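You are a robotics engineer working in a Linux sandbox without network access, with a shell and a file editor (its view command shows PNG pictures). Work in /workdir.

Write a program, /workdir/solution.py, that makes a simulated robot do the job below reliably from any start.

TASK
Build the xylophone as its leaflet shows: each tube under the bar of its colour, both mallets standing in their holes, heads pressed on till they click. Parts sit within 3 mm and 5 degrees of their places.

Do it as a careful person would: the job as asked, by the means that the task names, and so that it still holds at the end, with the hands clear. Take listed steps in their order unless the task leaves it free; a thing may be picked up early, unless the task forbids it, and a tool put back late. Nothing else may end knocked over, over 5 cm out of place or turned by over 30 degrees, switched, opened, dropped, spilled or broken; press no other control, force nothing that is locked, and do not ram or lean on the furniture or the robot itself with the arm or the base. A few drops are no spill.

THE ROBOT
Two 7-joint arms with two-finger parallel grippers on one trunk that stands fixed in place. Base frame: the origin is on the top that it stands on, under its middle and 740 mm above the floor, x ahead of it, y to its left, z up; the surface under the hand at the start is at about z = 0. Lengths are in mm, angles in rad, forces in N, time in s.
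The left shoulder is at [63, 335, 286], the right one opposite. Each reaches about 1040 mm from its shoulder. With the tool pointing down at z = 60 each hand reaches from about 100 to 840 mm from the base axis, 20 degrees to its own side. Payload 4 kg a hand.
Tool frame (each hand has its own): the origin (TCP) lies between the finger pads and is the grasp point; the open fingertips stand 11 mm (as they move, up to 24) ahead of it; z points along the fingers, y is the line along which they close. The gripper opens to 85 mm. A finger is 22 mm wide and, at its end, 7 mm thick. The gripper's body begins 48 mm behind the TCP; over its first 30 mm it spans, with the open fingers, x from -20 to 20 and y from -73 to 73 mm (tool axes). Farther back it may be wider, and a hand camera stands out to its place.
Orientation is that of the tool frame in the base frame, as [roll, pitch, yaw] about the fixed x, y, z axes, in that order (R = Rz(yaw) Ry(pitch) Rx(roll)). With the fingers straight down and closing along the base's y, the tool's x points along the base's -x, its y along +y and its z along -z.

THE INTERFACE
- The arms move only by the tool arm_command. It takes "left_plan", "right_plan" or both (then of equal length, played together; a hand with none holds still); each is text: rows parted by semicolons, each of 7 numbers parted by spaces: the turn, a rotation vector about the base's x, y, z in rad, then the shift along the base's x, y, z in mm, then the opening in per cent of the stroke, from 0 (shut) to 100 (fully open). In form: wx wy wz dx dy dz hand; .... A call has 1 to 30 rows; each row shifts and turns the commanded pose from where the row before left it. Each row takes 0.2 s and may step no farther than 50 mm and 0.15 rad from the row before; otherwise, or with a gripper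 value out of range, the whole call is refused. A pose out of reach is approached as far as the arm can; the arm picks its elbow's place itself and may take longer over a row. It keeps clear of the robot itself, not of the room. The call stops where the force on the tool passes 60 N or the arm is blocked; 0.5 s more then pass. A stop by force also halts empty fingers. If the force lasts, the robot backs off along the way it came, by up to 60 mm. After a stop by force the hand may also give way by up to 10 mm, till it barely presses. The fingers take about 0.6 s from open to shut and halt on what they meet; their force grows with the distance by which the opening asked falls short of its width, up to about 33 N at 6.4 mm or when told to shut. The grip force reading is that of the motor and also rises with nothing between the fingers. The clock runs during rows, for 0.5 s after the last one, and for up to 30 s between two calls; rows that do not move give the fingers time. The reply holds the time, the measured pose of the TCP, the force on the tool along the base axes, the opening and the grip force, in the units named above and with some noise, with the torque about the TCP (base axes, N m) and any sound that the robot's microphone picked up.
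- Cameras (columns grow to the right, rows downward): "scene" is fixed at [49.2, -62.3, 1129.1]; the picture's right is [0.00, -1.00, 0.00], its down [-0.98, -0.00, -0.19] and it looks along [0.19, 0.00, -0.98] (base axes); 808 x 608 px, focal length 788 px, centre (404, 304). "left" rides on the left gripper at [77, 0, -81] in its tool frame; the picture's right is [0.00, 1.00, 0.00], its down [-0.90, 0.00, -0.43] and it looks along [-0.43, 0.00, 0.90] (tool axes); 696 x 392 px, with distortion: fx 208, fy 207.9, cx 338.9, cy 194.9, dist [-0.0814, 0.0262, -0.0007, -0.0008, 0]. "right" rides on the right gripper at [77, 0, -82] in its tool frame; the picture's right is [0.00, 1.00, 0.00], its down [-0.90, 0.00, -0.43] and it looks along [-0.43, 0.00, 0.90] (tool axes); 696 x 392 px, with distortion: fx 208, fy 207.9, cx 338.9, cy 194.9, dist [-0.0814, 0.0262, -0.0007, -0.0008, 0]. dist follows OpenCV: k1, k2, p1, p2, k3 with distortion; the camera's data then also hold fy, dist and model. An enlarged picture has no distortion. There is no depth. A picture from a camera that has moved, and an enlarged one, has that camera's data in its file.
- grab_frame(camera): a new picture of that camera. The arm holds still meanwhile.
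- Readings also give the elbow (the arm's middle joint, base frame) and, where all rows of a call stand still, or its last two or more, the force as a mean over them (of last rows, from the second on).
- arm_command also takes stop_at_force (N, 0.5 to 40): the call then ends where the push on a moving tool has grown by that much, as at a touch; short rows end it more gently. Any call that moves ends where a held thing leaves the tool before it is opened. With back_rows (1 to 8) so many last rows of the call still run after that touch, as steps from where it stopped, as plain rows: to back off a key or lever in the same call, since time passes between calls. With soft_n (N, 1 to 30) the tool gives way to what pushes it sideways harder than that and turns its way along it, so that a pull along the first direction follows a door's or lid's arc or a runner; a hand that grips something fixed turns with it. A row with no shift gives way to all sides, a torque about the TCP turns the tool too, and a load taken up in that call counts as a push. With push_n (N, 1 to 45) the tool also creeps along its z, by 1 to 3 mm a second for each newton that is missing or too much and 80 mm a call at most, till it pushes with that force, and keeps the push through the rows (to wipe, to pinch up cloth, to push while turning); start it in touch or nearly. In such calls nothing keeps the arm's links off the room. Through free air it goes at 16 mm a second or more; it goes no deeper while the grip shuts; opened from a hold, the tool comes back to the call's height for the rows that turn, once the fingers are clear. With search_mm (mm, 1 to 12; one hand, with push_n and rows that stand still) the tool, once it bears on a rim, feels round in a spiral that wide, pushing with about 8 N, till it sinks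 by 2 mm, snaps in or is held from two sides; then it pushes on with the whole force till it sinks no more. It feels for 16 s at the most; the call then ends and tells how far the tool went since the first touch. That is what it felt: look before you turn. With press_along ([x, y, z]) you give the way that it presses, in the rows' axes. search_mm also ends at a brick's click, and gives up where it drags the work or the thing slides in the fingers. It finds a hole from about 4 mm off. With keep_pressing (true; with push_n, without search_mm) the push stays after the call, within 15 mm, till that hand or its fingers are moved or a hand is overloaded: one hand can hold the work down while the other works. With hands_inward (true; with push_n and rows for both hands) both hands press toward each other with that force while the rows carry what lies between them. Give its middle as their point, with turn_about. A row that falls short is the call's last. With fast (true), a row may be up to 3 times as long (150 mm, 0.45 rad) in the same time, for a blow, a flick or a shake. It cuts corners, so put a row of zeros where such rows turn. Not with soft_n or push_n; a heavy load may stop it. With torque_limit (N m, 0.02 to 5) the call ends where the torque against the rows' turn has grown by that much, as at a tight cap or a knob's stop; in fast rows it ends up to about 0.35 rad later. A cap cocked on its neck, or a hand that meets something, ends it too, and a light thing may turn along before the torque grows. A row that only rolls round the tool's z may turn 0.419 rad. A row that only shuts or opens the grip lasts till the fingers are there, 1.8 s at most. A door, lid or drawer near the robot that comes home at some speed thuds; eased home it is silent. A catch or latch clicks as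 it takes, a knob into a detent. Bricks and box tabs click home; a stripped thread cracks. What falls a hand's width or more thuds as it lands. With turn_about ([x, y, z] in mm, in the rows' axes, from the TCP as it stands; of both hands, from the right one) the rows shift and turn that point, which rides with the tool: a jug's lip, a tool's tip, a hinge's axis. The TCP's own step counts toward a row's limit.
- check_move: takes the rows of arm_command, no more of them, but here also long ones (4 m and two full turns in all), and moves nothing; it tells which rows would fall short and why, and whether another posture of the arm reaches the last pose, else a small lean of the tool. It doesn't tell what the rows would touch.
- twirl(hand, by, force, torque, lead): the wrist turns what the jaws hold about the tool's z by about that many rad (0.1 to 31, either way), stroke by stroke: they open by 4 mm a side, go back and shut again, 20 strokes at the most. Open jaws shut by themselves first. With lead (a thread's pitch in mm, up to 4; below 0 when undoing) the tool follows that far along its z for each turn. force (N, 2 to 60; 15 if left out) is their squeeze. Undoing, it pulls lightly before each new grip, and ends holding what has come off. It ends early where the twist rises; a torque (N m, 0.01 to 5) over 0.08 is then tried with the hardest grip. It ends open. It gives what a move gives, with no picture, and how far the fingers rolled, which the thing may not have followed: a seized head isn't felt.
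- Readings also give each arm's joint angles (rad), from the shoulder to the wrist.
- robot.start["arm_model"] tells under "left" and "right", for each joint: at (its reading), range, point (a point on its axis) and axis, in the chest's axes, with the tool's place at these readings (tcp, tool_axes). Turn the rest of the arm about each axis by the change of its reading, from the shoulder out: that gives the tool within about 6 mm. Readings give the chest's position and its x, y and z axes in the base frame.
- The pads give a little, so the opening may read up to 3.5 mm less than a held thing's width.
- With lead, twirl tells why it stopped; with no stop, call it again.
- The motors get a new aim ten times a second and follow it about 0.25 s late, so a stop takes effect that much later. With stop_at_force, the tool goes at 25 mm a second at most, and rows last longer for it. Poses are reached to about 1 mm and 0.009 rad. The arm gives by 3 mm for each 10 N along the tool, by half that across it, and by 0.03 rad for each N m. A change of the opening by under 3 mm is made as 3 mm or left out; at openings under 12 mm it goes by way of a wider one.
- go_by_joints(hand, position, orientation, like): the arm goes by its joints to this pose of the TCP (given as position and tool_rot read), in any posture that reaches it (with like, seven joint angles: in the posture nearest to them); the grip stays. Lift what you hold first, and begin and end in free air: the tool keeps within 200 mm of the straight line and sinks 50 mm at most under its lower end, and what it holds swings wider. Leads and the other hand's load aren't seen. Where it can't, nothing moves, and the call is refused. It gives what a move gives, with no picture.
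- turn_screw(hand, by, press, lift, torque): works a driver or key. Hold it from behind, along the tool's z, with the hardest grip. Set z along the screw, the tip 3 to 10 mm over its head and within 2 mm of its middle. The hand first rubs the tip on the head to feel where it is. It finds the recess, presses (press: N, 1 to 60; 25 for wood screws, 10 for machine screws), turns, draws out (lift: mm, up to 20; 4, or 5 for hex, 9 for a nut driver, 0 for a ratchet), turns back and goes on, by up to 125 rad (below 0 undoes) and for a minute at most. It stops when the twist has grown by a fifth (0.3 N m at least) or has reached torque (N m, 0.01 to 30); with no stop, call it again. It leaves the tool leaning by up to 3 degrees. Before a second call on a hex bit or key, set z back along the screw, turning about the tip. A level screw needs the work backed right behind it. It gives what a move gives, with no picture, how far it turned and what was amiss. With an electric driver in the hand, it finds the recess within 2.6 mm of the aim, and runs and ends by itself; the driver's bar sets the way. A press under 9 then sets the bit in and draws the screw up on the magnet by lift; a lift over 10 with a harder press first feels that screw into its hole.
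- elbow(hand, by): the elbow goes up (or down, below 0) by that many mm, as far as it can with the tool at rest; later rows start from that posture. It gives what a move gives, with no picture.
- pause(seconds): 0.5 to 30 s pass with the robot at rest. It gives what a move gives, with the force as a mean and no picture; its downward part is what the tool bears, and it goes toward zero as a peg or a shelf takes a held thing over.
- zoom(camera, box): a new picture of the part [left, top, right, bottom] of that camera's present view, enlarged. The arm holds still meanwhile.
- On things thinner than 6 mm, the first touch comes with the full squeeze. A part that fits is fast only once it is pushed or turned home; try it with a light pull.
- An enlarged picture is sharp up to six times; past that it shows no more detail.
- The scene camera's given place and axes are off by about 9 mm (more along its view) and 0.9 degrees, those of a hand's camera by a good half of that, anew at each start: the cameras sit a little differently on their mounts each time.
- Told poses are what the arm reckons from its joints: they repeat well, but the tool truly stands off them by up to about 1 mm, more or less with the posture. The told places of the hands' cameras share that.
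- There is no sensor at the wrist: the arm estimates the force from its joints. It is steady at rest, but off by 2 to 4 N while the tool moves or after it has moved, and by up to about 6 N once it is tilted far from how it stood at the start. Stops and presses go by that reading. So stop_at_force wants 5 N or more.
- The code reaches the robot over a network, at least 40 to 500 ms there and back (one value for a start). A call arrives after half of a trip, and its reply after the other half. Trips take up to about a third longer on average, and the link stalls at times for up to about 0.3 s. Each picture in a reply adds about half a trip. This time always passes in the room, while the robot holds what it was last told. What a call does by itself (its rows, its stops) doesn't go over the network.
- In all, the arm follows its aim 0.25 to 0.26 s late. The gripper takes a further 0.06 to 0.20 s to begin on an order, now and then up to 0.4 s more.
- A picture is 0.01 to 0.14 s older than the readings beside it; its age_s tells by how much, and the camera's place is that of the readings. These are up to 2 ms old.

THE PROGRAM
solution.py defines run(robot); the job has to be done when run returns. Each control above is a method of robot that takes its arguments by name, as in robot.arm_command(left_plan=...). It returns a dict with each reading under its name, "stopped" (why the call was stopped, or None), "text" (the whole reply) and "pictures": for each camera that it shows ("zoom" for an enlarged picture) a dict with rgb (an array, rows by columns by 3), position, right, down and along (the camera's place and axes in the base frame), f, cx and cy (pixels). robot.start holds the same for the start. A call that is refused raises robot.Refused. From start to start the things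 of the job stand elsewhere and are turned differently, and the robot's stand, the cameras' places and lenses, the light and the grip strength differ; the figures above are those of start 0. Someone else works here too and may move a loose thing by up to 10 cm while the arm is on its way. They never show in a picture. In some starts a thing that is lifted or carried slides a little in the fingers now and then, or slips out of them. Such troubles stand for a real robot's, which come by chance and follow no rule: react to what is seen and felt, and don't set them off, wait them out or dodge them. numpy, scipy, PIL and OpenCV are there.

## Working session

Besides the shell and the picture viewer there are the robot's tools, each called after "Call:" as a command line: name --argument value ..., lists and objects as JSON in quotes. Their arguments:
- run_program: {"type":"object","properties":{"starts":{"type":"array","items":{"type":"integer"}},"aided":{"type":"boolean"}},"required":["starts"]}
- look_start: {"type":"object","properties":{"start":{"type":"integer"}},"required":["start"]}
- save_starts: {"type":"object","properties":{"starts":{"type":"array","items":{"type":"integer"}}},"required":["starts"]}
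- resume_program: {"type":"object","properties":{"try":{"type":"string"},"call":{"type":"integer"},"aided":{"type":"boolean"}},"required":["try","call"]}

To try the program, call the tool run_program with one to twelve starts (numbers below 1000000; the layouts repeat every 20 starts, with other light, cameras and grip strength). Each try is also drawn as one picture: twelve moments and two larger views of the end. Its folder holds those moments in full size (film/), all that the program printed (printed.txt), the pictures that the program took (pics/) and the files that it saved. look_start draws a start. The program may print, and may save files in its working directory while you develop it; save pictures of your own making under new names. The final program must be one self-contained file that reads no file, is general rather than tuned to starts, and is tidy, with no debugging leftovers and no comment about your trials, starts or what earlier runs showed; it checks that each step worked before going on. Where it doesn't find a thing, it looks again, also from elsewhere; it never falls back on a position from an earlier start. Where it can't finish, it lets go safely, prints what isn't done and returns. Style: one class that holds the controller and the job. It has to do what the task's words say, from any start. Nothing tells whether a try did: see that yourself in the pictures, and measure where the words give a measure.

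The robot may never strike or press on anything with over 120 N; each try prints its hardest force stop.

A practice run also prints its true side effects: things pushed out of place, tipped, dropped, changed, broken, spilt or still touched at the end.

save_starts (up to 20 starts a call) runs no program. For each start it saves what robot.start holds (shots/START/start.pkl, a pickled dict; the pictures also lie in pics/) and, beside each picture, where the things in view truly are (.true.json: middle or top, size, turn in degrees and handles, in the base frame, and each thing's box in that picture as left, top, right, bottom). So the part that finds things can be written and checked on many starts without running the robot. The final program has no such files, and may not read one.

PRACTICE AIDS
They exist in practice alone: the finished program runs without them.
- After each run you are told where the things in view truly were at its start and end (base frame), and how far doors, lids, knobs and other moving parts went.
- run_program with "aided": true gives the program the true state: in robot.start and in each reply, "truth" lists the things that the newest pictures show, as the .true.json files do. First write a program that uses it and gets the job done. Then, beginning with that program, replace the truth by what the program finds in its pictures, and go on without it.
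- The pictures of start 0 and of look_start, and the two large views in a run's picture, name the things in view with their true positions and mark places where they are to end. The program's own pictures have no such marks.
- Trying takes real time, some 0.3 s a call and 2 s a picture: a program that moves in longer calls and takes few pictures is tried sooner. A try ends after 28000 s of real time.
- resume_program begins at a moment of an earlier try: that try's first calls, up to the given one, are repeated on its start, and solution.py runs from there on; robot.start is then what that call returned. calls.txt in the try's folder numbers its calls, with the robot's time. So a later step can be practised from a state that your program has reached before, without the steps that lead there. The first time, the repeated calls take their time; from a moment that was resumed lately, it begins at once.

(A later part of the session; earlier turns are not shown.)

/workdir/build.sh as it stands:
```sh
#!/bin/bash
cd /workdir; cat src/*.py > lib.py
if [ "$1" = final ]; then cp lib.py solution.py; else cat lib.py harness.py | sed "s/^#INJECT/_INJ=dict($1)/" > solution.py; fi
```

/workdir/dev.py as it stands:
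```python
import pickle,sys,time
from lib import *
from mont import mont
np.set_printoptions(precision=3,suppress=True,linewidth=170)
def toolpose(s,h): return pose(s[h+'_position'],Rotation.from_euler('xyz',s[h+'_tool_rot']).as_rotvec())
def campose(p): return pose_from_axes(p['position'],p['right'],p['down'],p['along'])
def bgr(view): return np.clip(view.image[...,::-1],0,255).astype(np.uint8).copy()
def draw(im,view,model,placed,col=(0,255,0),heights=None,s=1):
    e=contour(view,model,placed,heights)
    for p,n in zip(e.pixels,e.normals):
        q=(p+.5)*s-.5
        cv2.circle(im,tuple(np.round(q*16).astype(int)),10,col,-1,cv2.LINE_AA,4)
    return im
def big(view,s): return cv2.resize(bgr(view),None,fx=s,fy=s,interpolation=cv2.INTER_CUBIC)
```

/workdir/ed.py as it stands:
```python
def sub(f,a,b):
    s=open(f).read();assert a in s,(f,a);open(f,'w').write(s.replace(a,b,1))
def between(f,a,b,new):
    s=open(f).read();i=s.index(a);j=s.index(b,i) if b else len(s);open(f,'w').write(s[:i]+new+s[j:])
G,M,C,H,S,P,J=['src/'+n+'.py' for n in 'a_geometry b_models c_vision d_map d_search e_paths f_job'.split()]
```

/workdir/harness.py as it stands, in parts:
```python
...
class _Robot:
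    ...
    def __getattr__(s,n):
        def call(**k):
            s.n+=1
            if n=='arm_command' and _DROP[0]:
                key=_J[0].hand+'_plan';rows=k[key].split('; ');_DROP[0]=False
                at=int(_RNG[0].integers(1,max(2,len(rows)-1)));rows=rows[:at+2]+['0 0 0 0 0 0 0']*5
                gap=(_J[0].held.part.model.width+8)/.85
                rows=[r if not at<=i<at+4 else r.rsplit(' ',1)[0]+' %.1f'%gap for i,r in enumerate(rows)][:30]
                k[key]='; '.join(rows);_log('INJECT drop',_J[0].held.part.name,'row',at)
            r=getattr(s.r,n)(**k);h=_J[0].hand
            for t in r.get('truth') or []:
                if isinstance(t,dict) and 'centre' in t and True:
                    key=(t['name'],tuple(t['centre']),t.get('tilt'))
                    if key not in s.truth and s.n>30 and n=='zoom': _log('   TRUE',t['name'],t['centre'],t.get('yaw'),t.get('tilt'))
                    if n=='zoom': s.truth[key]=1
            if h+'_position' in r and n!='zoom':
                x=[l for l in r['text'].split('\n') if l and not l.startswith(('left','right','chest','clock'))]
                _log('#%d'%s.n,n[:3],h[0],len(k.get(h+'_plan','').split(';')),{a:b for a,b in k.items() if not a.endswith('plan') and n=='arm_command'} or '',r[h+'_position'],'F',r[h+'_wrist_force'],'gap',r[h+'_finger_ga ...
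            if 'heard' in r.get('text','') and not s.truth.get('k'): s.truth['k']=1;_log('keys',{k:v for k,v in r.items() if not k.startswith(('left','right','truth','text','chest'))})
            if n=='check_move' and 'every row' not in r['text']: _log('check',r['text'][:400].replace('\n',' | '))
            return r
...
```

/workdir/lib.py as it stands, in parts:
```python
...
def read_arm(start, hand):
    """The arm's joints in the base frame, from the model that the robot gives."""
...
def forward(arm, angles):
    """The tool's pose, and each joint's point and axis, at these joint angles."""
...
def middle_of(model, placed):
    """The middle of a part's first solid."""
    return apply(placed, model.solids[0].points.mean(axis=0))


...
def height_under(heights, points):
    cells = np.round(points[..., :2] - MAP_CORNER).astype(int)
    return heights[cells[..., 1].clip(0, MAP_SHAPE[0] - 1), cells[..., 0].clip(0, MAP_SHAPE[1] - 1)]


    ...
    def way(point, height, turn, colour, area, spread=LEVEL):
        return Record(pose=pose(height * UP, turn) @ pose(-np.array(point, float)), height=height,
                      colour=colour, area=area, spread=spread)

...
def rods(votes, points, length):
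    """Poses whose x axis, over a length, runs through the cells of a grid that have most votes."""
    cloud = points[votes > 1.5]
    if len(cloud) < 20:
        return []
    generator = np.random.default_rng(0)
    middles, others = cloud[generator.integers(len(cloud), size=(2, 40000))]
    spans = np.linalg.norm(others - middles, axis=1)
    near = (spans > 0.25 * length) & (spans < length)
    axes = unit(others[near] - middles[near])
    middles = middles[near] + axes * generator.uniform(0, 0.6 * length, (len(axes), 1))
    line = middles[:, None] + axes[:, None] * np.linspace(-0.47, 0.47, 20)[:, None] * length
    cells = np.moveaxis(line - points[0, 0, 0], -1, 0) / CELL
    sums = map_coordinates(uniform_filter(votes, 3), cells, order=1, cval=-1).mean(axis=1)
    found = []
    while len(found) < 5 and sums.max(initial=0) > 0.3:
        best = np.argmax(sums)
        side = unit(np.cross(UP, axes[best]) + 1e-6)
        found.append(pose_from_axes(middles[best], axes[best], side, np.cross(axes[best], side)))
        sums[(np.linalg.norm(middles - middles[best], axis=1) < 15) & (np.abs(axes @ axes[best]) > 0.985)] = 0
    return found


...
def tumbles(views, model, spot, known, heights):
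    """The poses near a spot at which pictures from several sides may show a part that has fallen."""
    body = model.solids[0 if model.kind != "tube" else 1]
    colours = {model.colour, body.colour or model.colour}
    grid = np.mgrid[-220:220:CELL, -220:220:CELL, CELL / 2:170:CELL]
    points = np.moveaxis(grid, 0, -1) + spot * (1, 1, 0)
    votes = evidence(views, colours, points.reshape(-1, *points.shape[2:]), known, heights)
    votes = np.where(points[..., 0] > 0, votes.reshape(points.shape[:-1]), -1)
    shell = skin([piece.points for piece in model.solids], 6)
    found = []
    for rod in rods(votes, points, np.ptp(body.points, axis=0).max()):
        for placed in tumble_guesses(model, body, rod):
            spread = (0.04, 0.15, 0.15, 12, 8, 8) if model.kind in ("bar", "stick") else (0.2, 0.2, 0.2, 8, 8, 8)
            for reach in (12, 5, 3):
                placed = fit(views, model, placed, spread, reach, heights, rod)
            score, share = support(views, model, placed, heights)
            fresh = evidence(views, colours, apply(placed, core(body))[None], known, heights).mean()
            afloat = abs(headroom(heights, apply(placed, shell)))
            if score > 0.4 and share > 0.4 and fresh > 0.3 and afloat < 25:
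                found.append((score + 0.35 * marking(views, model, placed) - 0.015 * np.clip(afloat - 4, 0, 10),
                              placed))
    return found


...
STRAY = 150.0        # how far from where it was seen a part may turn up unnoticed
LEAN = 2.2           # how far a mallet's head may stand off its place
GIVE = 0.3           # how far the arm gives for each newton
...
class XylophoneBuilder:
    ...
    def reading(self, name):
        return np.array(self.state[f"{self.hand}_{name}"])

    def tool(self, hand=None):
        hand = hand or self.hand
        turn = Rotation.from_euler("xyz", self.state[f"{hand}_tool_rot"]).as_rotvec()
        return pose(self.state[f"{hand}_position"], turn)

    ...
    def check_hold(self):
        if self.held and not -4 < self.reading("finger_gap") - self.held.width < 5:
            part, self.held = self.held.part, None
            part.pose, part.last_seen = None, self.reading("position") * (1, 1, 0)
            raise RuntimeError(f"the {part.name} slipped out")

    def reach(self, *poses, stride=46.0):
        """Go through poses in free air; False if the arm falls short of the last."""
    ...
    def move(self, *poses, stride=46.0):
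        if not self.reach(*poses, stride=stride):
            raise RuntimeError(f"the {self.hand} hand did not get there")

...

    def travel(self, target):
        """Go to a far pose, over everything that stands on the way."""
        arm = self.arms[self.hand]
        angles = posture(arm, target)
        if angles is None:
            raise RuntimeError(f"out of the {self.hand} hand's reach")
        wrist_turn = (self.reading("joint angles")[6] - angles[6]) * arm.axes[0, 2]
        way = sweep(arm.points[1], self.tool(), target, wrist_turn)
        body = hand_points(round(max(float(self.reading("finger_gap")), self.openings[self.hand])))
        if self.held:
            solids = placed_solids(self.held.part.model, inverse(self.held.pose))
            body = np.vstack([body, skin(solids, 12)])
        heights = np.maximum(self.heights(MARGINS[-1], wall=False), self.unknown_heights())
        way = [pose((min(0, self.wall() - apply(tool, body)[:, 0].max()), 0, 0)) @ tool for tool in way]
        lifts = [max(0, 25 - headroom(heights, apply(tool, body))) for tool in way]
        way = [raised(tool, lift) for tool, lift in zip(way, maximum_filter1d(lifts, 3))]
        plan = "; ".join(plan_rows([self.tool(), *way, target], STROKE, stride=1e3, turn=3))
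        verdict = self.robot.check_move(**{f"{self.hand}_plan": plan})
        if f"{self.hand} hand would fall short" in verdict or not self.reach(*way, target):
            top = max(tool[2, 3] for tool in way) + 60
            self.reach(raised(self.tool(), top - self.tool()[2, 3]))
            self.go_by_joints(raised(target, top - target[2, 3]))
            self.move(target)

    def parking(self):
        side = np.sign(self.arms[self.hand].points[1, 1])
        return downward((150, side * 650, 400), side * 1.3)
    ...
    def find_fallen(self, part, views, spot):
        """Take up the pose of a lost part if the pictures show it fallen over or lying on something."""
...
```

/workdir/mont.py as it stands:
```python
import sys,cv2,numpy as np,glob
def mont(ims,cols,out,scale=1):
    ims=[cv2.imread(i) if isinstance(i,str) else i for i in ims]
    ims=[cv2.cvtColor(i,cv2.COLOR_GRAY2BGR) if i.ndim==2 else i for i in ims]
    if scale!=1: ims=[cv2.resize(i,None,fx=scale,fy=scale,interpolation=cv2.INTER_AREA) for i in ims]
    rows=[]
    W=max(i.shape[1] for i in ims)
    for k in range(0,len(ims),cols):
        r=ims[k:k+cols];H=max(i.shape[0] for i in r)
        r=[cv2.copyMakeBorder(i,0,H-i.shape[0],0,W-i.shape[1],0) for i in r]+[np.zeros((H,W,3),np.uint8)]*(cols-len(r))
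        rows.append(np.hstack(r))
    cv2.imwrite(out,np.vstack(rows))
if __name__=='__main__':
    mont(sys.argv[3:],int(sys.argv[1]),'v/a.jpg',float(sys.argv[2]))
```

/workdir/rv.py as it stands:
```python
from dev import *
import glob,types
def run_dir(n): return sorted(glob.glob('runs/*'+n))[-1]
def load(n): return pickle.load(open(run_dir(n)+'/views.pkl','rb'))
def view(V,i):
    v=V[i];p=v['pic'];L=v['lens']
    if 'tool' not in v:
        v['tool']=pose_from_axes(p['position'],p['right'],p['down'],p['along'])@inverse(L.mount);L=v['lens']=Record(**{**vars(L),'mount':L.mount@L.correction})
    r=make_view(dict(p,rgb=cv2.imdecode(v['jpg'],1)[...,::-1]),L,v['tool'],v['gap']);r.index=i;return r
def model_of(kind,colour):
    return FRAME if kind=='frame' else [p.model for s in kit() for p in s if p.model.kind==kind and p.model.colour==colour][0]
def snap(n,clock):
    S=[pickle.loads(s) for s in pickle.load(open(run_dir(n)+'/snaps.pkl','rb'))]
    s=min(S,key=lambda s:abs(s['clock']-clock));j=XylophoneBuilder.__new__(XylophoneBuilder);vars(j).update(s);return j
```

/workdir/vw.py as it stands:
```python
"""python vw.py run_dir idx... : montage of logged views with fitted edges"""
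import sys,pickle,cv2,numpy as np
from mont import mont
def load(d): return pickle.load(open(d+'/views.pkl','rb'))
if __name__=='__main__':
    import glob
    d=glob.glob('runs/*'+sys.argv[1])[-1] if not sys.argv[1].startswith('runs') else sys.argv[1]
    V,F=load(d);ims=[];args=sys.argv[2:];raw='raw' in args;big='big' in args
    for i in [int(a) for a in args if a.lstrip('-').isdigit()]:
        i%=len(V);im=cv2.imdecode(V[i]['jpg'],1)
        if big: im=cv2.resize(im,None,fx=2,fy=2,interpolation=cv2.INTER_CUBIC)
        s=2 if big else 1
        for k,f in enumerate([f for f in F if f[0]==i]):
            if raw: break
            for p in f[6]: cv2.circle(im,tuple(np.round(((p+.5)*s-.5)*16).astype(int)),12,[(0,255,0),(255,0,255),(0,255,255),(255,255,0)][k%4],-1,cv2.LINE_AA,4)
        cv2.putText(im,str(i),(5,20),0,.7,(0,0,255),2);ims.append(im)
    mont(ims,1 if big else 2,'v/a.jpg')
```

```bash
cd /workdir && python - <<'E'
import glob,re,numpy as np
for f in sorted(glob.glob('runs/0[12]*/log.txt')):
    if f<'runs/013': continue
    best=(0,'');last=''
    for l in open(f):
        if '> travel' in l: last=l
        m=re.search(r' q ((?:-?\d\.\d ){6}-?\d\.\d)',l)
        if m and float(l.split()[0])>20:
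            q=list(map(float,m[1].split()))
            if abs(q[1])>best[0]: best=(abs(q[1]),l.split()[0],q,' '.join(last.split()[3:]))
    if best[0]>1.25: print(f[5:17],best)
E
python - <<'E'
from dev import *
s=pickle.load(open('/workdir/shots/0/start.pkl','rb'))
np.set_printoptions(precision=0,suppress=True)
a=read_arm(s,'left');print(a.range.round(2).tolist())
for q in ([0.2,2.0,-1.6,2.0,3.1,0.7,-1.0],[0.1,2.1,-1.5,2.2,3.1,0.7,-0.9],[0.2,1.7,-1.8,2.2,2.7,0.9,-1.1]):
    t,p,_=forward(a,np.array(q));print(t[:3,3],p[[1,3,5]].tolist().__repr__()[:0],*p[[1,3,5]])
E
```

```text
013_start136 (1.3, '580.1', [-0.4, 1.3, 0.6, 0.8, -0.2, 1.6, -2.4], '<428.4 -721.3 154.9|176 34>')
013_start139 (1.3, '440.9', [-0.5, 1.3, -1.0, 1.3, 0.6, 1.6, 2.3], '<480.2 -299.3 154.9|162 35>')
014_start141 (1.5, '467.7', [-0.8, 1.5, -1.2, 1.3, 0.7, 1.7, 2.2], '<424.4 -393.9 152.8|148 45>')
014_start145 (1.3, '270.9', [0.9, 1.3, -0.8, 0.8, 0.8, 1.3, -1.5], '<364.9 276.7 146.9|-5 0>')
014_start159 (1.3, '450.0', [-0.5, 1.3, -1.1, 1.2, 0.7, 1.7, 2.3], '<489.5 -302.2 154.9|162 35>')
015_start163 (1.4, '524.0', [-1.6, 1.4, -0.7, 1.4, -0.4, 1.7, -0.8], '<353.0 -543.4 236.2|0 57>')
015_start176 (1.3, '321.2', [0.5, 1.3, -0.6, 0.8, 0.3, 1.5, -0.8], '<501.3 -71.6 74.4|-2 19>')
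016_start183 (1.6, '584.0', [0.2, 1.6, -1.5, 1.1, 1.0, 1.7, 1.8], '<394.7 28.5 158.1|175 35>')
016_start185 (1.3, '262.2', [0.9, 1.3, -0.8, 0.8, 0.8, 1.3, -1.5], '<365.7 276.6 146.9|-5 0>')
016_start187 (1.3, '271.9', [0.8, 1.3, -1.0, 1.1, 1.4, 1.3, 1.4], '<430.1 236.1 149.2|-179 19>')
016_start191 (1.6, '479.0', [0.3, 1.6, -1.5, 0.8, 0.4, 2.0, 1.8], '<307.4 66.4 200.7|-179 70>')
017_start200 (1.8, '512.8', [-1.7, 1.8, -0.9, 2.2, -0.6, 0.3, 2.7], '<460.6 348.0 115.0|-45 84>')
017_start203 (2.0, '418.2', [-2.3, 2.0, -1.2, 2.1, 0.5, 0.1, 1.7], '<415.8 -640.0 117.4|0 85>')
017_start205 (1.3, '369.9', [0.9, 1.3, -0.8, 0.8, 0.7, 1.3, -1.5], '<363.4 277.7 146.9|-5 0>')
017_start207 (1.3, '327.9', [0.8, 1.3, -1.0, 1.1, 1.4, 1.3, 1.4], '<433.7 238.4 149.2|-179 19>')
017_start210 (1.5, '672.8', [-0.4, 1.5, 0.7, 2.2, -0.9, 1.8, -2.4], '<248.3 274.8 105.7|-89 80>')
017_start215 (1.4, '668.2', [-2.9, -1.4, 0.8, 2.1, 0.7, 2.0, 0.3], '<160.1 -135.8 222.7|175 20>')
017_start216 (1.3, '661.9', [-0.4, 1.3, 0.6, 0.8, -0.1, 1.6, -2.4], '<428.6 -722.6 154.9|177 34>')
017_start219 (1.7, '452.2', [1.6, 1.7, 0.9, 2.2, -0.3, 0.9, -2.1], '<248.4 416.2 118.6|89 85>')
018_start212 (1.4, '701.2', [-0.9, 1.4, -1.4, 0.9, 0.3, 1.4, 2.3], '<675.3 -404.8 195.5|124 54>')
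018_start218 (1.3, '460.9', [-0.3, 1.3, 0.9, 1.0, -0.4, 1.6, -2.2], '<410.8 -704.4 154.9|177 34>')
019_start220 (1.4, '934.8', [-1.6, 1.4, -1.1, 2.1, -0.1, -0.6, 1.6], '<547.8 -652.8 186.8|-4 59>')
019_start221 (1.7, '643.5', [-1.2, 1.7, -1.3, 1.8, 0.3, 0.9, 1.7], '<448.5 235.9 103.2|-89 75>')
019_start222 (1.5, '1009.0', [0.4, 1.5, -1.8, 1.3, 1.2, 1.3, 1.7], '<260.9 274.6 186.4|-165 40>')
019_start223 (1.3, '423.4', [-1.4, 1.3, -0.3, 1.3, -0.6, 1.8, -0.5], '<354.9 -544.3 236.7|0 57>')
019_start225 (1.4, '1190.9', [0.5, 1.4, -1.7, 1.2, 1.0, 1.2, 1.8], '<259.3 -299.1 185.6|164 40>')
019_start227 (1.4, '1958.9', [0.3, 1.4, -1.7, 1.6, 1.1, 1.1, 1.6], '<212.3 222.1 185.7|-161 40>')
020_start234 (1.3, '686.2', [-1.9, 1.3, -1.0, 1.4, 0.0, 1.8, -0.9], '<191.0 -594.8 242.9|-105 73>')
022_start240 (1.9, '421.8', [-1.6, 1.9, -1.4, 1.8, 0.5, 1.3, 1.6], '<348.9 357.3 101.1|-89 80>')
022_start241 (2.1, '337.9', [0.1, 2.1, -1.5, 2.2, 3.1, 0.7, -0.9], '<248.3 -239.8 96.2|-90 80>')
022_start242 (1.3, '570.6', [-0.7, 1.3, 0.2, 2.2, -1.6, 1.7, -2.7], '<462.1 326.4 122.7|-45 84>')
022_start243 (1.4, '690.3', [-1.4, 1.4, -0.5, 1.3, -0.4, 1.8, -0.7], '<356.2 -544.2 236.6|0 57>')
022_start247 (1.3, '608.9', [-1.0, 1.3, -0.4, 1.8, -0.6, 1.2, 2.8], '<398.9 269.9 122.7|-90 85>')
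022_start249 (1.5, '427.3', [-0.9, 1.5, -0.8, 1.8, 2.6, -0.8, -0.6], '<448.8 176.7 104.9|-89 80>')
[[-3.05, 3.05], [-2.2, 2.2], [-3.05, 3.05], [0.03, 2.53], [-3.05, 3.05], [-2.04, 2.04], [-3.05, 3.05]]
[ 287. -300.  150.]  [ 61. 335. 286.] [440. 265. 116.] [272.   8. 184.]
[ 208. -238.  125.]  [ 60. 335. 286.] [426. 305.  79.] [235.  69. 162.]
[ 249. -253.  280.]  [ 61. 335. 286.] [472. 260. 238.] [251.  54. 325.]
```

```bash
cd /workdir && awk '$1>300 && $1<560' runs/022_start243/log.txt | grep "INJECT\|TRUE.*bar\|!!\|find_fallen\|find_parts\|look_for\|< take" | sed 's/  */ /g' | cut -c1-170 | head -40; grep -B9 -m1 "does not sit" runs/022_start243/log.txt | sed 's/  */ /g' | cut -c1-170; awk '$1>696 && $1<730' runs/022_start243/log.txt | grep "sits" | sed 's/  */ /g' | cut -c1-170 | head
```

```text
 301.6 > find_parts [view48,view49,view50]
 301.6 < find_parts [green bar,red bar,orange bar,first head]
 301.6 > find_fallen blue bar [view48,view49,view50] [ 360.3 -367.9 0. ]
 329.0 > find_parts [view51,view52,view53]
 329.0 < find_parts [green bar,yellow bar,orange bar,red bar,first head]
 329.0 > find_fallen blue bar [view51,view52,view53] [ 457.981 -275.642 0. ]
 354.6 > find_parts [view54,view55,view56]
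 354.6 < find_parts [second head,second stick,first stick,first head]
 354.6 > find_fallen blue bar [view54,view55,view56] [ 457.981 -545.642 0. ]
 382.2 > find_parts [view57,view58,view59]
 382.2 < find_parts [green bar,orange bar,red bar,first head]
 382.2 > find_fallen blue bar [view57,view58,view59] [ 137.981 -275.642 0. ]
 403.6 > find_parts [view60,view61,view62]
 403.6 < find_parts [first head,second head,orange bar]
 403.6 > find_fallen blue bar [view60,view61,view62] [ 137.981 -545.642 0. ]
 428.6 > find_parts [view63,view64,view65]
 428.6 < find_parts [yellow bar,green bar,red bar,orange bar]
 428.6 > find_fallen blue bar [view63,view64,view65] [457.981 -10.642 0. ]
 451.8 > find_parts [view66,view67,view68]
 451.8 < find_parts [red bar,yellow bar,green bar,orange bar]
 451.8 > find_fallen blue bar [view66,view67,view68] [137.981 -10.642 0. ]
 473.6 > find_parts [view69,view70,view71]
 473.6 < find_parts [second stick,first stick,second head]
 473.6 > find_fallen blue bar [view69,view70,view71] [ 457.981 -810.642 0. ]
 495.5 > find_parts [view72,view73,view74]
 495.5 < find_parts [first head,second head]
 495.5 > find_fallen blue bar [view72,view73,view74] [ 137.981 -810.642 0. ]
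 495.5 !! look_for RuntimeError('the blue bar is not in sight')
 495.5 > look_for blue bar
 521.2 > find_parts [view75,view76,view77]
 521.2 < find_parts [green bar,red bar,orange bar,first head]
 521.2 > find_fallen blue bar [view75,view76,view77] [ 360.3 -367.9 0. ]
 534.7 > find_parts [view78]
 534.7 < find_parts [green bar,orange bar,first head,red bar]
 542.0 < take {hand=right take={tool=<334.8 -373.2 122.7|6 20> width=28.00 gap=48.00 room=0.00 cost=0.00} leave={tool=<304.3 -473.7 123.2|0 20> goal=<328.2 -473.6 94.0|0 
 543.9 TRUE blue-dot bar [330.0, -474.0, 175.0] -89.0 0
 545.5 TRUE blue-dot bar [328.0, -472.0, 137.0] -90.0 0
 549.8 TRUE blue-dot bar [328.0, -472.0, 101.0] -90.0 1
 553.8 TRUE blue-dot bar [328.0, -473.0, 100.0] -90.0 0
 692.4 #415 arm r 1 [356.6, -545.3, 136.5] F [-3.0, 2.7, 0.9] gap 12.8 q -1.4 1.4 -0.5 1.3 -0.4 1.8 -0.7 
 694.3 #416 arm r 4 [357.1, -546.0, 161.5] F [-4.0, 3.3, -0.6] gap 12.8 q -1.5 1.3 -0.5 1.4 -0.5 1.8 -0.7 
 695.7 #417 arm r 4 [356.5, -546.3, 232.1] F [-4.2, 2.5, 0.0] gap 12.8 q -1.5 1.2 -0.6 1.4 -0.5 1.8 -0.8 
 697.0 TRUE mallet stick [360.0, -525.0, 116.0] -27.0 0
 697.0 fit follow_frame frame view119 at [ 328.7 -410.3 0. ] d [0. 0. 0.] [0. 0. 0.] agree 0.00 0.00
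 697.0 fit follow_frame frame view119 at [ 328.7 -410.3 0. ] d [0. 0. 0.] [0. 0. 0.] agree 0.00 0.00
 697.0 > sits first stick [view119]
 697.0 fit sits stick view119 at [ 361.2 -525.1 31.3] d [ 0.001 -0.002 0. ] [-0. 0. 0.3] agree 0.11 0.26
 697.0 < sits False
 697.0 !! insert RuntimeError('the first stick does not sit')
 697.0 > sits first stick [view119]
 697.0 fit sits stick view119 at [ 361.2 -525.1 31.3] d [ 0.001 -0.002 0. ] [-0. 0. 0.3] agree 0.11 0.26
 697.0 < sits False
 718.8 > sits first stick [view120]
 718.8 fit sits stick view120 at [ 361.3 -525. 32.1] d [ 0.007 -0.008 0. ] [0.1 0.1 1.1] agree 0.90 0.63
 718.8 < sits True
```

```bash
cd /workdir && grep "TRUE blue-dot\|INJECT" runs/022_start243/log.txt | head -5; cat t23.py; python vw.py 022_start243 48 49 50 75 76 77 raw
```

```text
 279.0    INJECT drop blue bar row 9
 286.8      TRUE blue-dot bar [359.0, -370.0, 100.0] -84.0 0
 543.9      TRUE blue-dot bar [330.0, -474.0, 175.0] -89.0 0
 545.5      TRUE blue-dot bar [328.0, -472.0, 137.0] -90.0 0
 549.8       TRUE blue-dot bar [328.0, -472.0, 101.0] -90.0 1
# offline: find_fallen on every look_for of the given runs
from rv import *
import re,lib
def show(m,p): return '%s yaw %.0f pitch %.0f tilt %.0f'%(middle_of(m,p).round(0),np.degrees(np.arctan2(p[1,0],p[0,0]))-90,np.degrees(np.arcsin(p[2,0])),np.degrees(np.arccos(p[2,2].clip(-1,1))))
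_t=lib.tumbles;LAST=[]
def tt(*a):
    LAST[:]=sorted(_t(*a),key=lambda x:-x[0]);return LAST
lib.tumbles=tt
for n in sys.argv[1:]:
    V,F=load(n);L=open(run_dir(n)+'/log.txt').read().split('\n');true={};start=None
    for k,l in enumerate(L):
        m=re.search(r'TRUE (\w+)-dot bar (.*)',l)
        if m: true[m[1]]=m[2]
        if '> look_for ' in l: start=float(l.split()[0]);first=True
        m=re.search(r'> find_fallen (\w+ \w+) \[(.*?)\]',l)
        if m:
            j=snap(n,start);p=[q for q in j.parts if q.name==m[1]][0];vs=[view(V,int(i)) for i in re.findall(r'\d+',m[2])]
            spot=np.mean([on_level(v,np.array(v.image.shape[1::-1])/2.,0) for v in vs],axis=0)
            if first: spot=p.last_seen
            first=False;p.pose=None;j.find_parts(vs);flat=p.pose is not None;t0=time.time();p.pose=None
            j.find_fallen(p,vs,spot)
            print(n[-3:],m[1],vs[0].index,spot[:2].round(),'flat' if flat else '','|',p.pose is not None and show(p.model,p.pose),[round(x[0],2) for x in LAST[:4]],'TRUE',true.get(m[1].split()[0]),'%.0fs'%(time.time()-t0),flush=True)
```

View /workdir/v/a.jpg

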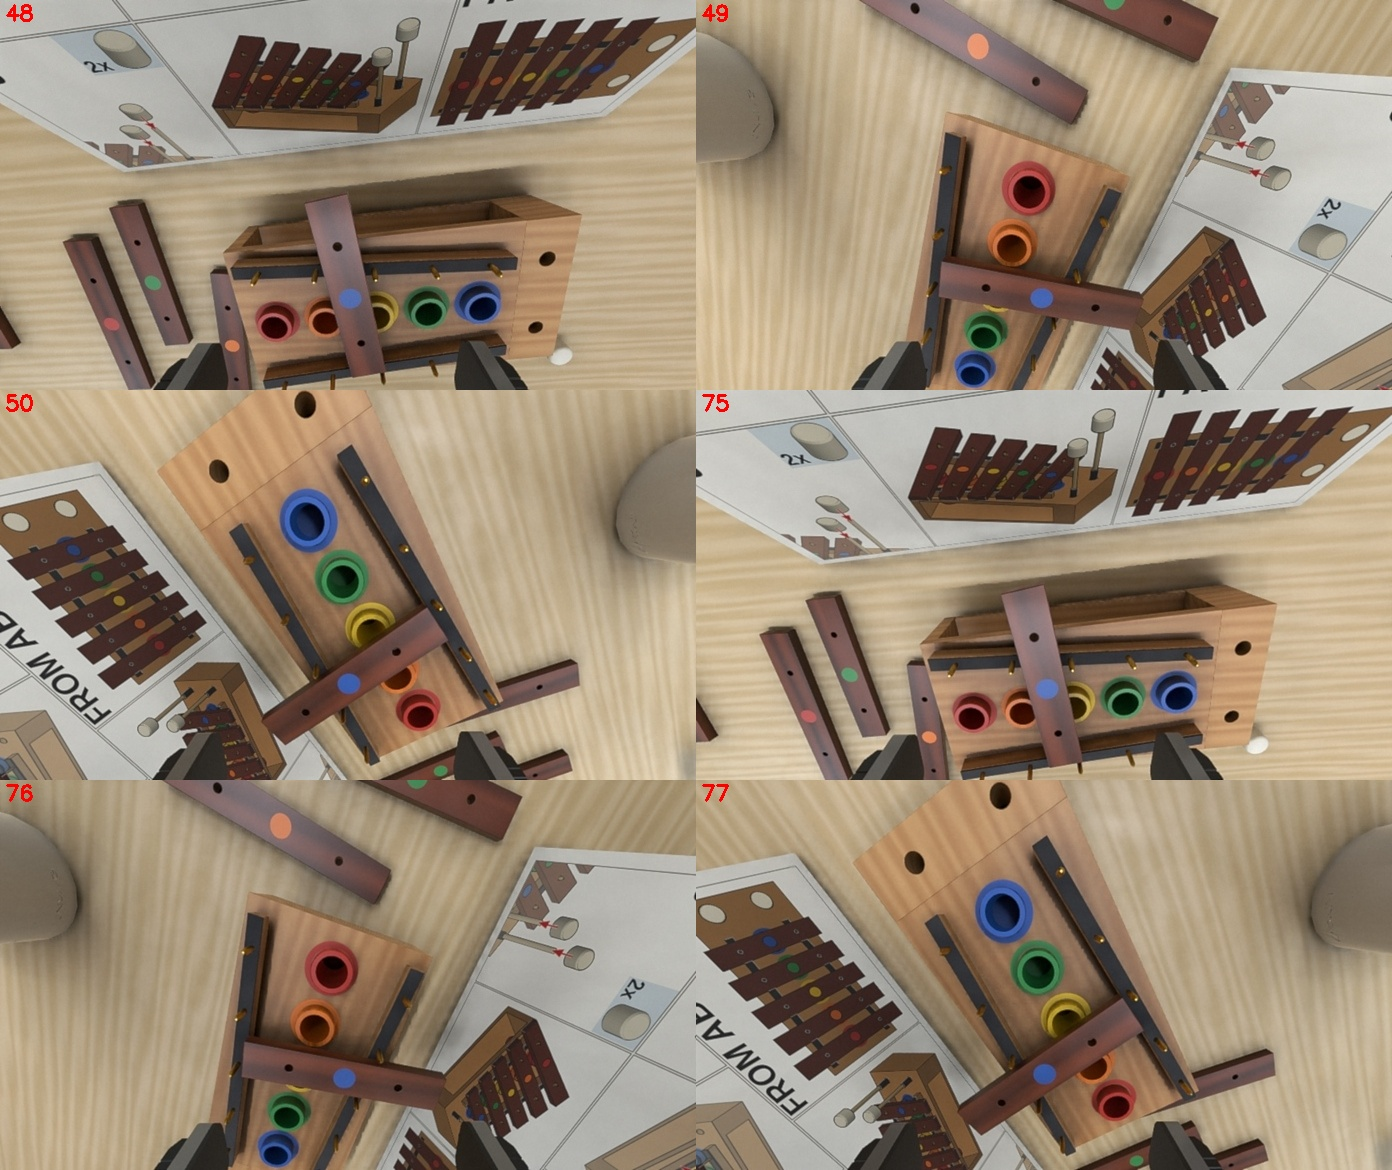

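```bash
cd /workdir && cat > t39.py <<'E'
from rv import *
import lib
np.set_printoptions(precision=2,suppress=True,linewidth=200)
n=sys.argv[1];V,F=load(n);j=snap(n,float(sys.argv[2]));p=j.arg[0];vs=[view(V,int(i)) for i in sys.argv[3:]]
def show(m,p): return '%s yaw %.0f pitch %.0f tilt %.0f'%(middle_of(m,p).round(0),np.degrees(np.arctan2(p[1,0],p[0,0]))-90,np.degrees(np.arcsin(p[2,0])),np.degrees(np.arccos(p[2,2].clip(-1,1))))
_r=lib.rods
def rods(v,pts,l):
    r=_r(v,pts,l);print('cloud',(v>1.5).sum(),(v>.5).sum(),[(x[:3,3].round(),x[:3,0].round(2)) for x in r]);return r
lib.rods=rods
_s=lib.support
def support(views,model,placed,heights):
    r=_s(views,model,placed,heights)
    if r[0]>.3: print(show(model,placed),np.array(r))
    return r
lib.support=support
j.find_fallen(p,vs,p.last_seen);print(p.pose is not None and show(p.model,p.pose))
E
python t39.py 022_start243 281 48 49 50 | sed 's/array//g'; python t39.py 022_start243 495.5 75 76 77 | sed 's/array//g'
```

```text
cloud 0 0 []
[362. -40.   6.] yaw -84 pitch 0 tilt 0
cloud 946 4411 [(([ 300., -381.,   78.]), ([ 0.,  1., -0.])), (([ 300., -396.,   78.]), ([ 0., -1.,  0.])), (([ 300., -364.,   82.]), ([ 0.,  1., -0.])), (([ 359., -368.,   93.]), ([0.99, 0.11, 0.11])), (([ 358., -370.,   94.]), ([ 1.  ,  0.06, -0.06]))]
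[ 358. -370.  100.] yaw -83 pitch -0 tilt 0 [0.87 1.  ]
[ 358. -369.  102.] yaw -86 pitch 3 tilt 42 [0.5 1. ]
[ 356. -365.   98.] yaw -84 pitch 1 tilt 87 [0.34 0.97]
[ 358. -370.  100.] yaw -84 pitch -1 tilt 138 [0.62 1.  ]
[ 358. -370.  100.] yaw -83 pitch 0 tilt 179 [0.77 1.  ]
[ 357. -370.  100.] yaw -85 pitch 5 tilt 135 [0.55 1.  ]
[ 358. -370.  100.] yaw -84 pitch -1 tilt 43 [0.5 1. ]
[ 358. -370.  100.] yaw -83 pitch -0 tilt 0 [0.87 1.  ]
[ 358. -369.  102.] yaw -86 pitch 3 tilt 41 [0.51 1.  ]
[ 357. -368.  107.] yaw -84 pitch -1 tilt 93 [0.37 1.  ]
[ 358. -370.  100.] yaw -84 pitch -1 tilt 138 [0.61 1.  ]
[ 358. -370.  100.] yaw -83 pitch 0 tilt 179 [0.77 1.  ]
[ 357. -372.  105.] yaw -83 pitch -0 tilt 139 [0.63 1.  ]
[ 358. -370.  100.] yaw -84 pitch -1 tilt 43 [0.5 1. ]
[ 358. -370.  100.] yaw -83 pitch -0 tilt 0
```

```bash
cd /workdir && grep -m1 "> look_for blue" runs/022_start243/log.txt; sed -i 's/p=j.arg\[0\]/p=j.arg[0];p.pose=None/' t39.py; sed -i 's/abs(s\[.clock.\]-clock))/abs(s["clock"]-clock)-1e-6*S.index(s) if False else abs(s["clock"]-clock))/' rv.py; python - <<'E'
from ed import *
sub('rv.py','s=min(S,key=lambda s:abs(s["clock"]-clock)-1e-6*S.index(s) if False else abs(s["clock"]-clock))','s=min(S[::-1],key=lambda s:abs(s["clock"]-clock))')
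E
python t39.py 022_start243 281.9 48 49 50 | sed 's/array//g' | cut -c1-400 | head -3
cat > p6.py <<'E'
from ed import *
sub(S,'''    votes = np.where(points[..., 0] > 0, votes.reshape(points.shape[:-1]), -1)
''','''    votes = votes.reshape(points.shape[:-1]) * (points[..., 2] > height_under(heights, points) + 2)
    votes[points[..., 0] < 0] = -1
''')
sub(S,'len(found) < 5','len(found) < 7')
sub(S,'axis=1) < 15) & (np.abs','axis=1) < 22) & (np.abs')
E
python p6.py; ./build.sh; python t39.py 022_start243 281.9 48 49 50 | sed 's/array//g' | cut -c1-600 | sed -n '1p;$p'
```

```text
 283.6  > look_for blue bar
cloud 934 4547 [(([ 300., -386.,   78.]), ([ 0., -1.,  0.])), (([ 300., -370.,   78.]), ([ 0., -1.,  0.])), (([ 300., -403.,   78.]), ([ 0.,  1., -0.])), (([ 358., -370.,   92.]), ([-0.99, -0.05, -0.16])), (([ 300., -383.,   81.]), ([0.  , 0.98, 0.18]))]
[ 359. -370.  100.] yaw -263 pitch 0 tilt 0 [0.87 1.  ]
[ 358. -370.  100.] yaw -264 pitch 1 tilt 42 [0.5 1. ]
cloud 722 4008 [(([ 358., -368.,   88.]), ([ 0.99,  0.11, -0.  ])), (([ 357., -368.,   95.]), ([ 0.99, -0.  , -0.14])), (([ 359., -370.,  100.]), ([-0.98, -0.05, -0.19])), (([ 364., -370.,   96.]), ([-0.95, -0.14,  0.27])), (([ 300., -380.,   88.]), ([ 0., -1.,  0.])), (([ 336., -373.,   88.]), ([-0.99, -0.14,  0.  ])), (([ 355., -369.,   93.]), ([0.96, 0.22, 0.17]))]
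[ 359. -370.  100.] yaw -263 pitch 0 tilt 0
```

```bash
cd /workdir && cat > p6.py <<'E'
from ed import *
sub(J,'''        if f"{self.hand} hand would fall short" in verdict or not self.reach(*way, target):''',
'''        if f"{self.hand} hand would fall short" in verdict or not self.follow([*way, target]):''')
sub(J,'''            self.move(target)

    def parking''','''            self.move(target)
        self.raise_elbow()

    def parking''')
sub(J,'''    def travel(self, target):''','''    def raise_elbow(self):
        lack = ELBOW_HEIGHT - self.reading("elbow")[2]
        if lack > 0:
            self.state.update(self.robot.elbow(hand=self.hand, by=float(lack + 120)))
            self.check_hold()

    def follow(self, way):
        """Go along a way, in short legs if the hand is slanted, as the elbow then tends to sink."""
        leg = 3 if max(tool[2, 2] for tool in way) > -0.8 else len(way)
        for first in range(0, len(way), leg):
            self.raise_elbow()
            if not self.reach(*way[first:first + leg]):
                return False
        return True

    def travel(self, target):''')
sub(J,'LEAN = 2.2','ELBOW_HEIGHT = 420.0  # below this an elbow is raised\nLEAN = 2.2')
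sub('harness.py',"'gap',r[h+'_finger_gap'],","'gap',r[h+'_finger_gap'],'E%d'%r[h+'_elbow'][2],")
E
python p6.py; ./build.sh "bar=(1,.4),weak=(1,.5)"
```

```text
(no output)
```

Call:
run_program --starts '[241,240,249]' --aided true

```text
start 241: the program ran to its end; ended at 844 s after 541 calls; force stops 0; side effects: none; picture: runs/023_start241/film.png
truly, at the start (base frame, mm): red resonator tube middle [463.0, -208.0, 37.0], turned -100.0 degrees; red-dot bar middle [214.0, 34.0, 6.0], turned 0.0 degrees; orange resonator tube middle [207.0, -371.0, 33.0], turned -45.0 degrees; orange-dot bar middle [392.0, 172.0, 6.0], turned -87.0 degrees; yellow resonator tube middle [495.0, -140.0, 29.0], turned -11.0 degrees; yellow-dot bar middle [403.0, 396.0, 6.0], turned -68.0 degrees; green resonator tube middle [364.0, -233.0, 24.0], turned -124.0 degrees; green-dot bar middle [384.0, 228.0, 6.0], turned -90.0 degrees; blue resonator tube middle [188.0, -255.0, 21.0], turned -62.0 degrees; blue-dot bar middle [425.0, 297.0, 6.0], turned -70.0 degrees; mallet stick middle [429.0, -338.0, 19.0], turned -121.0 degrees; mallet stick middle [404.0, -380.0, 19.0], turned -121.0 degrees; mallet head middle [486.0, -78.0, 12.0], turned -133.0 degrees; mallet head middle [301.0, -184.0, 12.0], turned -170.0 degrees; xylophone frame middle [378.0, -10.0, 57.0], turned -90.0 degrees; xylophone leaflet middle [627.0, 4.0, 133.0], turned -89.0 degrees
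truly, at the end (base frame, mm): red resonator tube middle [379.0, 95.0, 51.0], turned -102.0 degrees; red-dot bar middle [379.0, 96.0, 100.0], turned 90.0 degrees; orange resonator tube middle [378.0, 53.0, 55.0], turned 166.0 degrees; orange-dot bar middle [379.0, 53.0, 100.0], turned -90.0 degrees; yellow resonator tube middle [379.0, 11.0, 59.0], turned -25.0 degrees; yellow-dot bar middle [378.0, 11.0, 100.0], turned -89.0 degrees; green resonator tube middle [378.0, -31.0, 64.0], turned -126.0 degrees; green-dot bar middle [378.0, -31.0, 100.0], turned -90.0 degrees; blue resonator tube middle [378.0, -74.0, 67.0], turned -74.0 degrees; blue-dot bar middle [377.0, -73.0, 100.0], turned -90.0 degrees; mallet stick middle [410.0, -125.0, 116.0], turned 84.0 degrees; mallet stick middle [347.0, -124.0, 116.0], turned 147.0 degrees; mallet head middle [347.0, -124.0, 199.0], turned 167.0 degrees; mallet head middle [410.0, -125.0, 199.0], turned -48.0 degrees; brown pizza-style box right front ear middle [127.0, -601.0, 2.0], turned to -0.0 degrees (shut 90.0, open 0.0); brown pizza-style box right side middle [127.0, -703.0, 2.0], turned to 0.0 degrees (shut 90.0, open 0.0)
truly, parts that move: brown pizza-style box right front ear turns from 90 (shut) to 0 (open) degrees: -0 at the start, -0 to -0 on the way, -0 at the end; brown pizza-style box right side turns from 90 (shut) to 0 (open) degrees: 0 at the start, 0 to 0 on the way, 0 at the end; brown pizza-style box left front ear turns from 90 (shut) to 0 (open) degrees: -0 at the start, -0 to -0 on the way, -0 at the end; brown pizza-style box front wall turns from 90 (shut) to 0 (open) degrees: -0 at the start, -0 to -0 on the way, -0 at the end; brown pizza-style box wall top turns from 90 (shut) to 0 (open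) degrees: -0 at the start, -0 to -0 on the way, -0 at the end; brown pizza-style box inner wall turns from 90 (shut) to 0 (open) degrees: -0 at the start, -0 to -0 on the way, -0 at the end
Setback: the blue bar slipped out.
Setback: the blue bar slipped out.
The xylophone is built.

start 240: the program ran to its end; ended at 664 s after 434 calls; force stops 0; side effects: none; picture: runs/023_start240/film.png
truly, at the start (base frame, mm): red resonator tube middle [317.0, -357.0, 37.0], turned -146.0 degrees; red-dot bar middle [351.0, 202.0, 6.0], turned -90.0 degrees; orange resonator tube middle [182.0, -164.0, 33.0], turned 13.0 degrees; orange-dot bar middle [404.0, 72.0, 6.0], turned -80.0 degrees; yellow resonator tube middle [278.0, -203.0, 29.0], turned 1.0 degrees; yellow-dot bar middle [501.0, 320.0, 6.0], turned -74.0 degrees; green resonator tube middle [205.0, -76.0, 24.0], turned -167.0 degrees; green-dot bar middle [342.0, 150.0, 6.0], turned -95.0 degrees; blue resonator tube middle [480.0, -178.0, 21.0], turned 116.0 degrees; blue-dot bar middle [398.0, 249.0, 6.0], turned -89.0 degrees; mallet stick middle [371.0, -416.0, 19.0], turned -93.0 degrees; mallet stick middle [368.0, -464.0, 19.0], turned -94.0 degrees; mallet head middle [413.0, -296.0, 12.0], turned -75.0 degrees; mallet head middle [488.0, -480.0, 12.0], turned -35.0 degrees; xylophone frame middle [378.0, -110.0, 57.0], turned -90.0 degrees; xylophone leaflet middle [615.0, -120.0, 133.0], turned -91.0 degrees
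truly, at the end (base frame, mm): red resonator tube middle [378.0, -5.0, 51.0], turned -88.0 degrees; red-dot bar middle [379.0, -5.0, 100.0], turned -90.0 degrees; orange resonator tube middle [378.0, -47.0, 55.0], turned -32.0 degrees; orange-dot bar middle [379.0, -47.0, 100.0], turned -90.0 degrees; yellow resonator tube middle [379.0, -89.0, 59.0], turned -45.0 degrees; yellow-dot bar middle [378.0, -89.0, 100.0], turned -90.0 degrees; green resonator tube middle [378.0, -131.0, 64.0], turned -47.0 degrees; green-dot bar middle [379.0, -131.0, 100.0], turned -90.0 degrees; blue resonator tube middle [378.0, -172.0, 67.0], turned 85.0 degrees; blue-dot bar middle [379.0, -173.0, 100.0], turned -90.0 degrees; mallet stick middle [347.0, -225.0, 116.0], turned -178.0 degrees; mallet stick middle [410.0, -225.0, 116.0], turned 76.0 degrees; mallet head middle [410.0, -225.0, 199.0], turned 64.0 degrees; mallet head middle [347.0, -225.0, 199.0], turned -5.0 degrees; brown pizza-style box right front ear middle [127.0, -701.0, 2.0], turned to -0.0 degrees (shut 90.0, open 0.0); brown pizza-style box inner wall middle [245.0, -641.0, 2.0], turned to -0.0 degrees (shut 90.0, open 0.0)
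truly, parts that move: brown pizza-style box right front ear turns from 90 (shut) to 0 (open) degrees: -0 at the start, -0 to -0 on the way, -0 at the end; brown pizza-style box inner wall turns from 90 (shut) to 0 (open) degrees: -0 at the start, -0 to -0 on the way, -0 at the end; brown pizza-style box left front ear turns from 90 (shut) to 0 (open) degrees: -0 at the start, -0 to -0 on the way, -0 at the end; brown pizza-style box wall top turns from 90 (shut) to 0 (open) degrees: -0 at the start, -0 to -0 on the way, -0 at the end
Setback: the blue bar slipped out.
The xylophone is built.

start 249: the program ran to its end; ended at 702 s after 479 calls; force stops 0; side effects: none; picture: runs/023_start249/film.png
truly, at the start (base frame, mm): red resonator tube middle [603.0, -375.0, 37.0], turned -6.0 degrees; red-dot bar middle [298.0, 192.0, 6.0], turned -84.0 degrees; orange resonator tube middle [164.0, -371.0, 33.0], turned 152.0 degrees; orange-dot bar middle [159.0, -22.0, 6.0], turned 1.0 degrees; yellow resonator tube middle [421.0, -333.0, 29.0], turned -3.0 degrees; yellow-dot bar middle [486.0, 319.0, 6.0], turned -93.0 degrees; green resonator tube middle [241.0, -73.0, 24.0], turned 29.0 degrees; green-dot bar middle [375.0, 85.0, 6.0], turned -110.0 degrees; blue resonator tube middle [267.0, -313.0, 21.0], turned -92.0 degrees; blue-dot bar middle [394.0, 265.0, 6.0], turned -86.0 degrees; mallet stick middle [428.0, -429.0, 19.0], turned -76.0 degrees; mallet stick middle [440.0, -477.0, 19.0], turned -76.0 degrees; mallet head middle [168.0, -245.0, 12.0], turned 31.0 degrees; mallet head middle [331.0, -333.0, 12.0], turned 117.0 degrees; xylophone frame middle [378.0, -110.0, 57.0], turned -90.0 degrees; xylophone leaflet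 middle [615.0, -112.0, 133.0], turned -91.0 degrees
truly, at the end (base frame, mm): red resonator tube middle [378.0, -6.0, 51.0], turned 131.0 degrees; red-dot bar middle [379.0, -5.0, 100.0], turned -90.0 degrees; orange resonator tube middle [379.0, -48.0, 55.0], turned -83.0 degrees; orange-dot bar middle [379.0, -47.0, 100.0], turned 90.0 degrees; yellow resonator tube middle [378.0, -90.0, 59.0], turned 57.0 degrees; yellow-dot bar middle [378.0, -89.0, 100.0], turned -90.0 degrees; green resonator tube middle [378.0, -131.0, 64.0], turned 29.0 degrees; green-dot bar middle [378.0, -132.0, 100.0], turned -90.0 degrees; blue resonator tube middle [378.0, -173.0, 67.0], turned -138.0 degrees; blue-dot bar middle [379.0, -173.0, 100.0], turned 90.0 degrees; mallet stick middle [410.0, -225.0, 116.0], turned 159.0 degrees; mallet stick middle [346.0, -225.0, 116.0], turned 151.0 degrees; mallet head middle [410.0, -225.0, 199.0], turned -15.0 degrees; mallet head middle [346.0, -225.0, 199.0], turned -164.0 degrees; brown pizza-style box right front ear middle [127.0, -701.0, 2.0], turned to -0.0 degrees (shut 90.0, open 0.0); brown pizza-style box inner wall middle [245.0, -641.0, 2.0], turned to -0.0 degrees (shut 90.0, open 0.0)
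truly, parts that move: brown pizza-style box right front ear turns from 90 (shut) to 0 (open) degrees: -0 at the start, -0 to -0 on the way, -0 at the end; brown pizza-style box inner wall turns from 90 (shut) to 0 (open) degrees: -0 at the start, -0 to -0 on the way, -0 at the end; brown pizza-style box left front ear turns from 90 (shut) to 0 (open) degrees: -0 at the start, -0 to -0 on the way, -0 at the end
Setback: the blue bar slipped out.
Setback: the second head is not where it was.
The xylophone is built.
```

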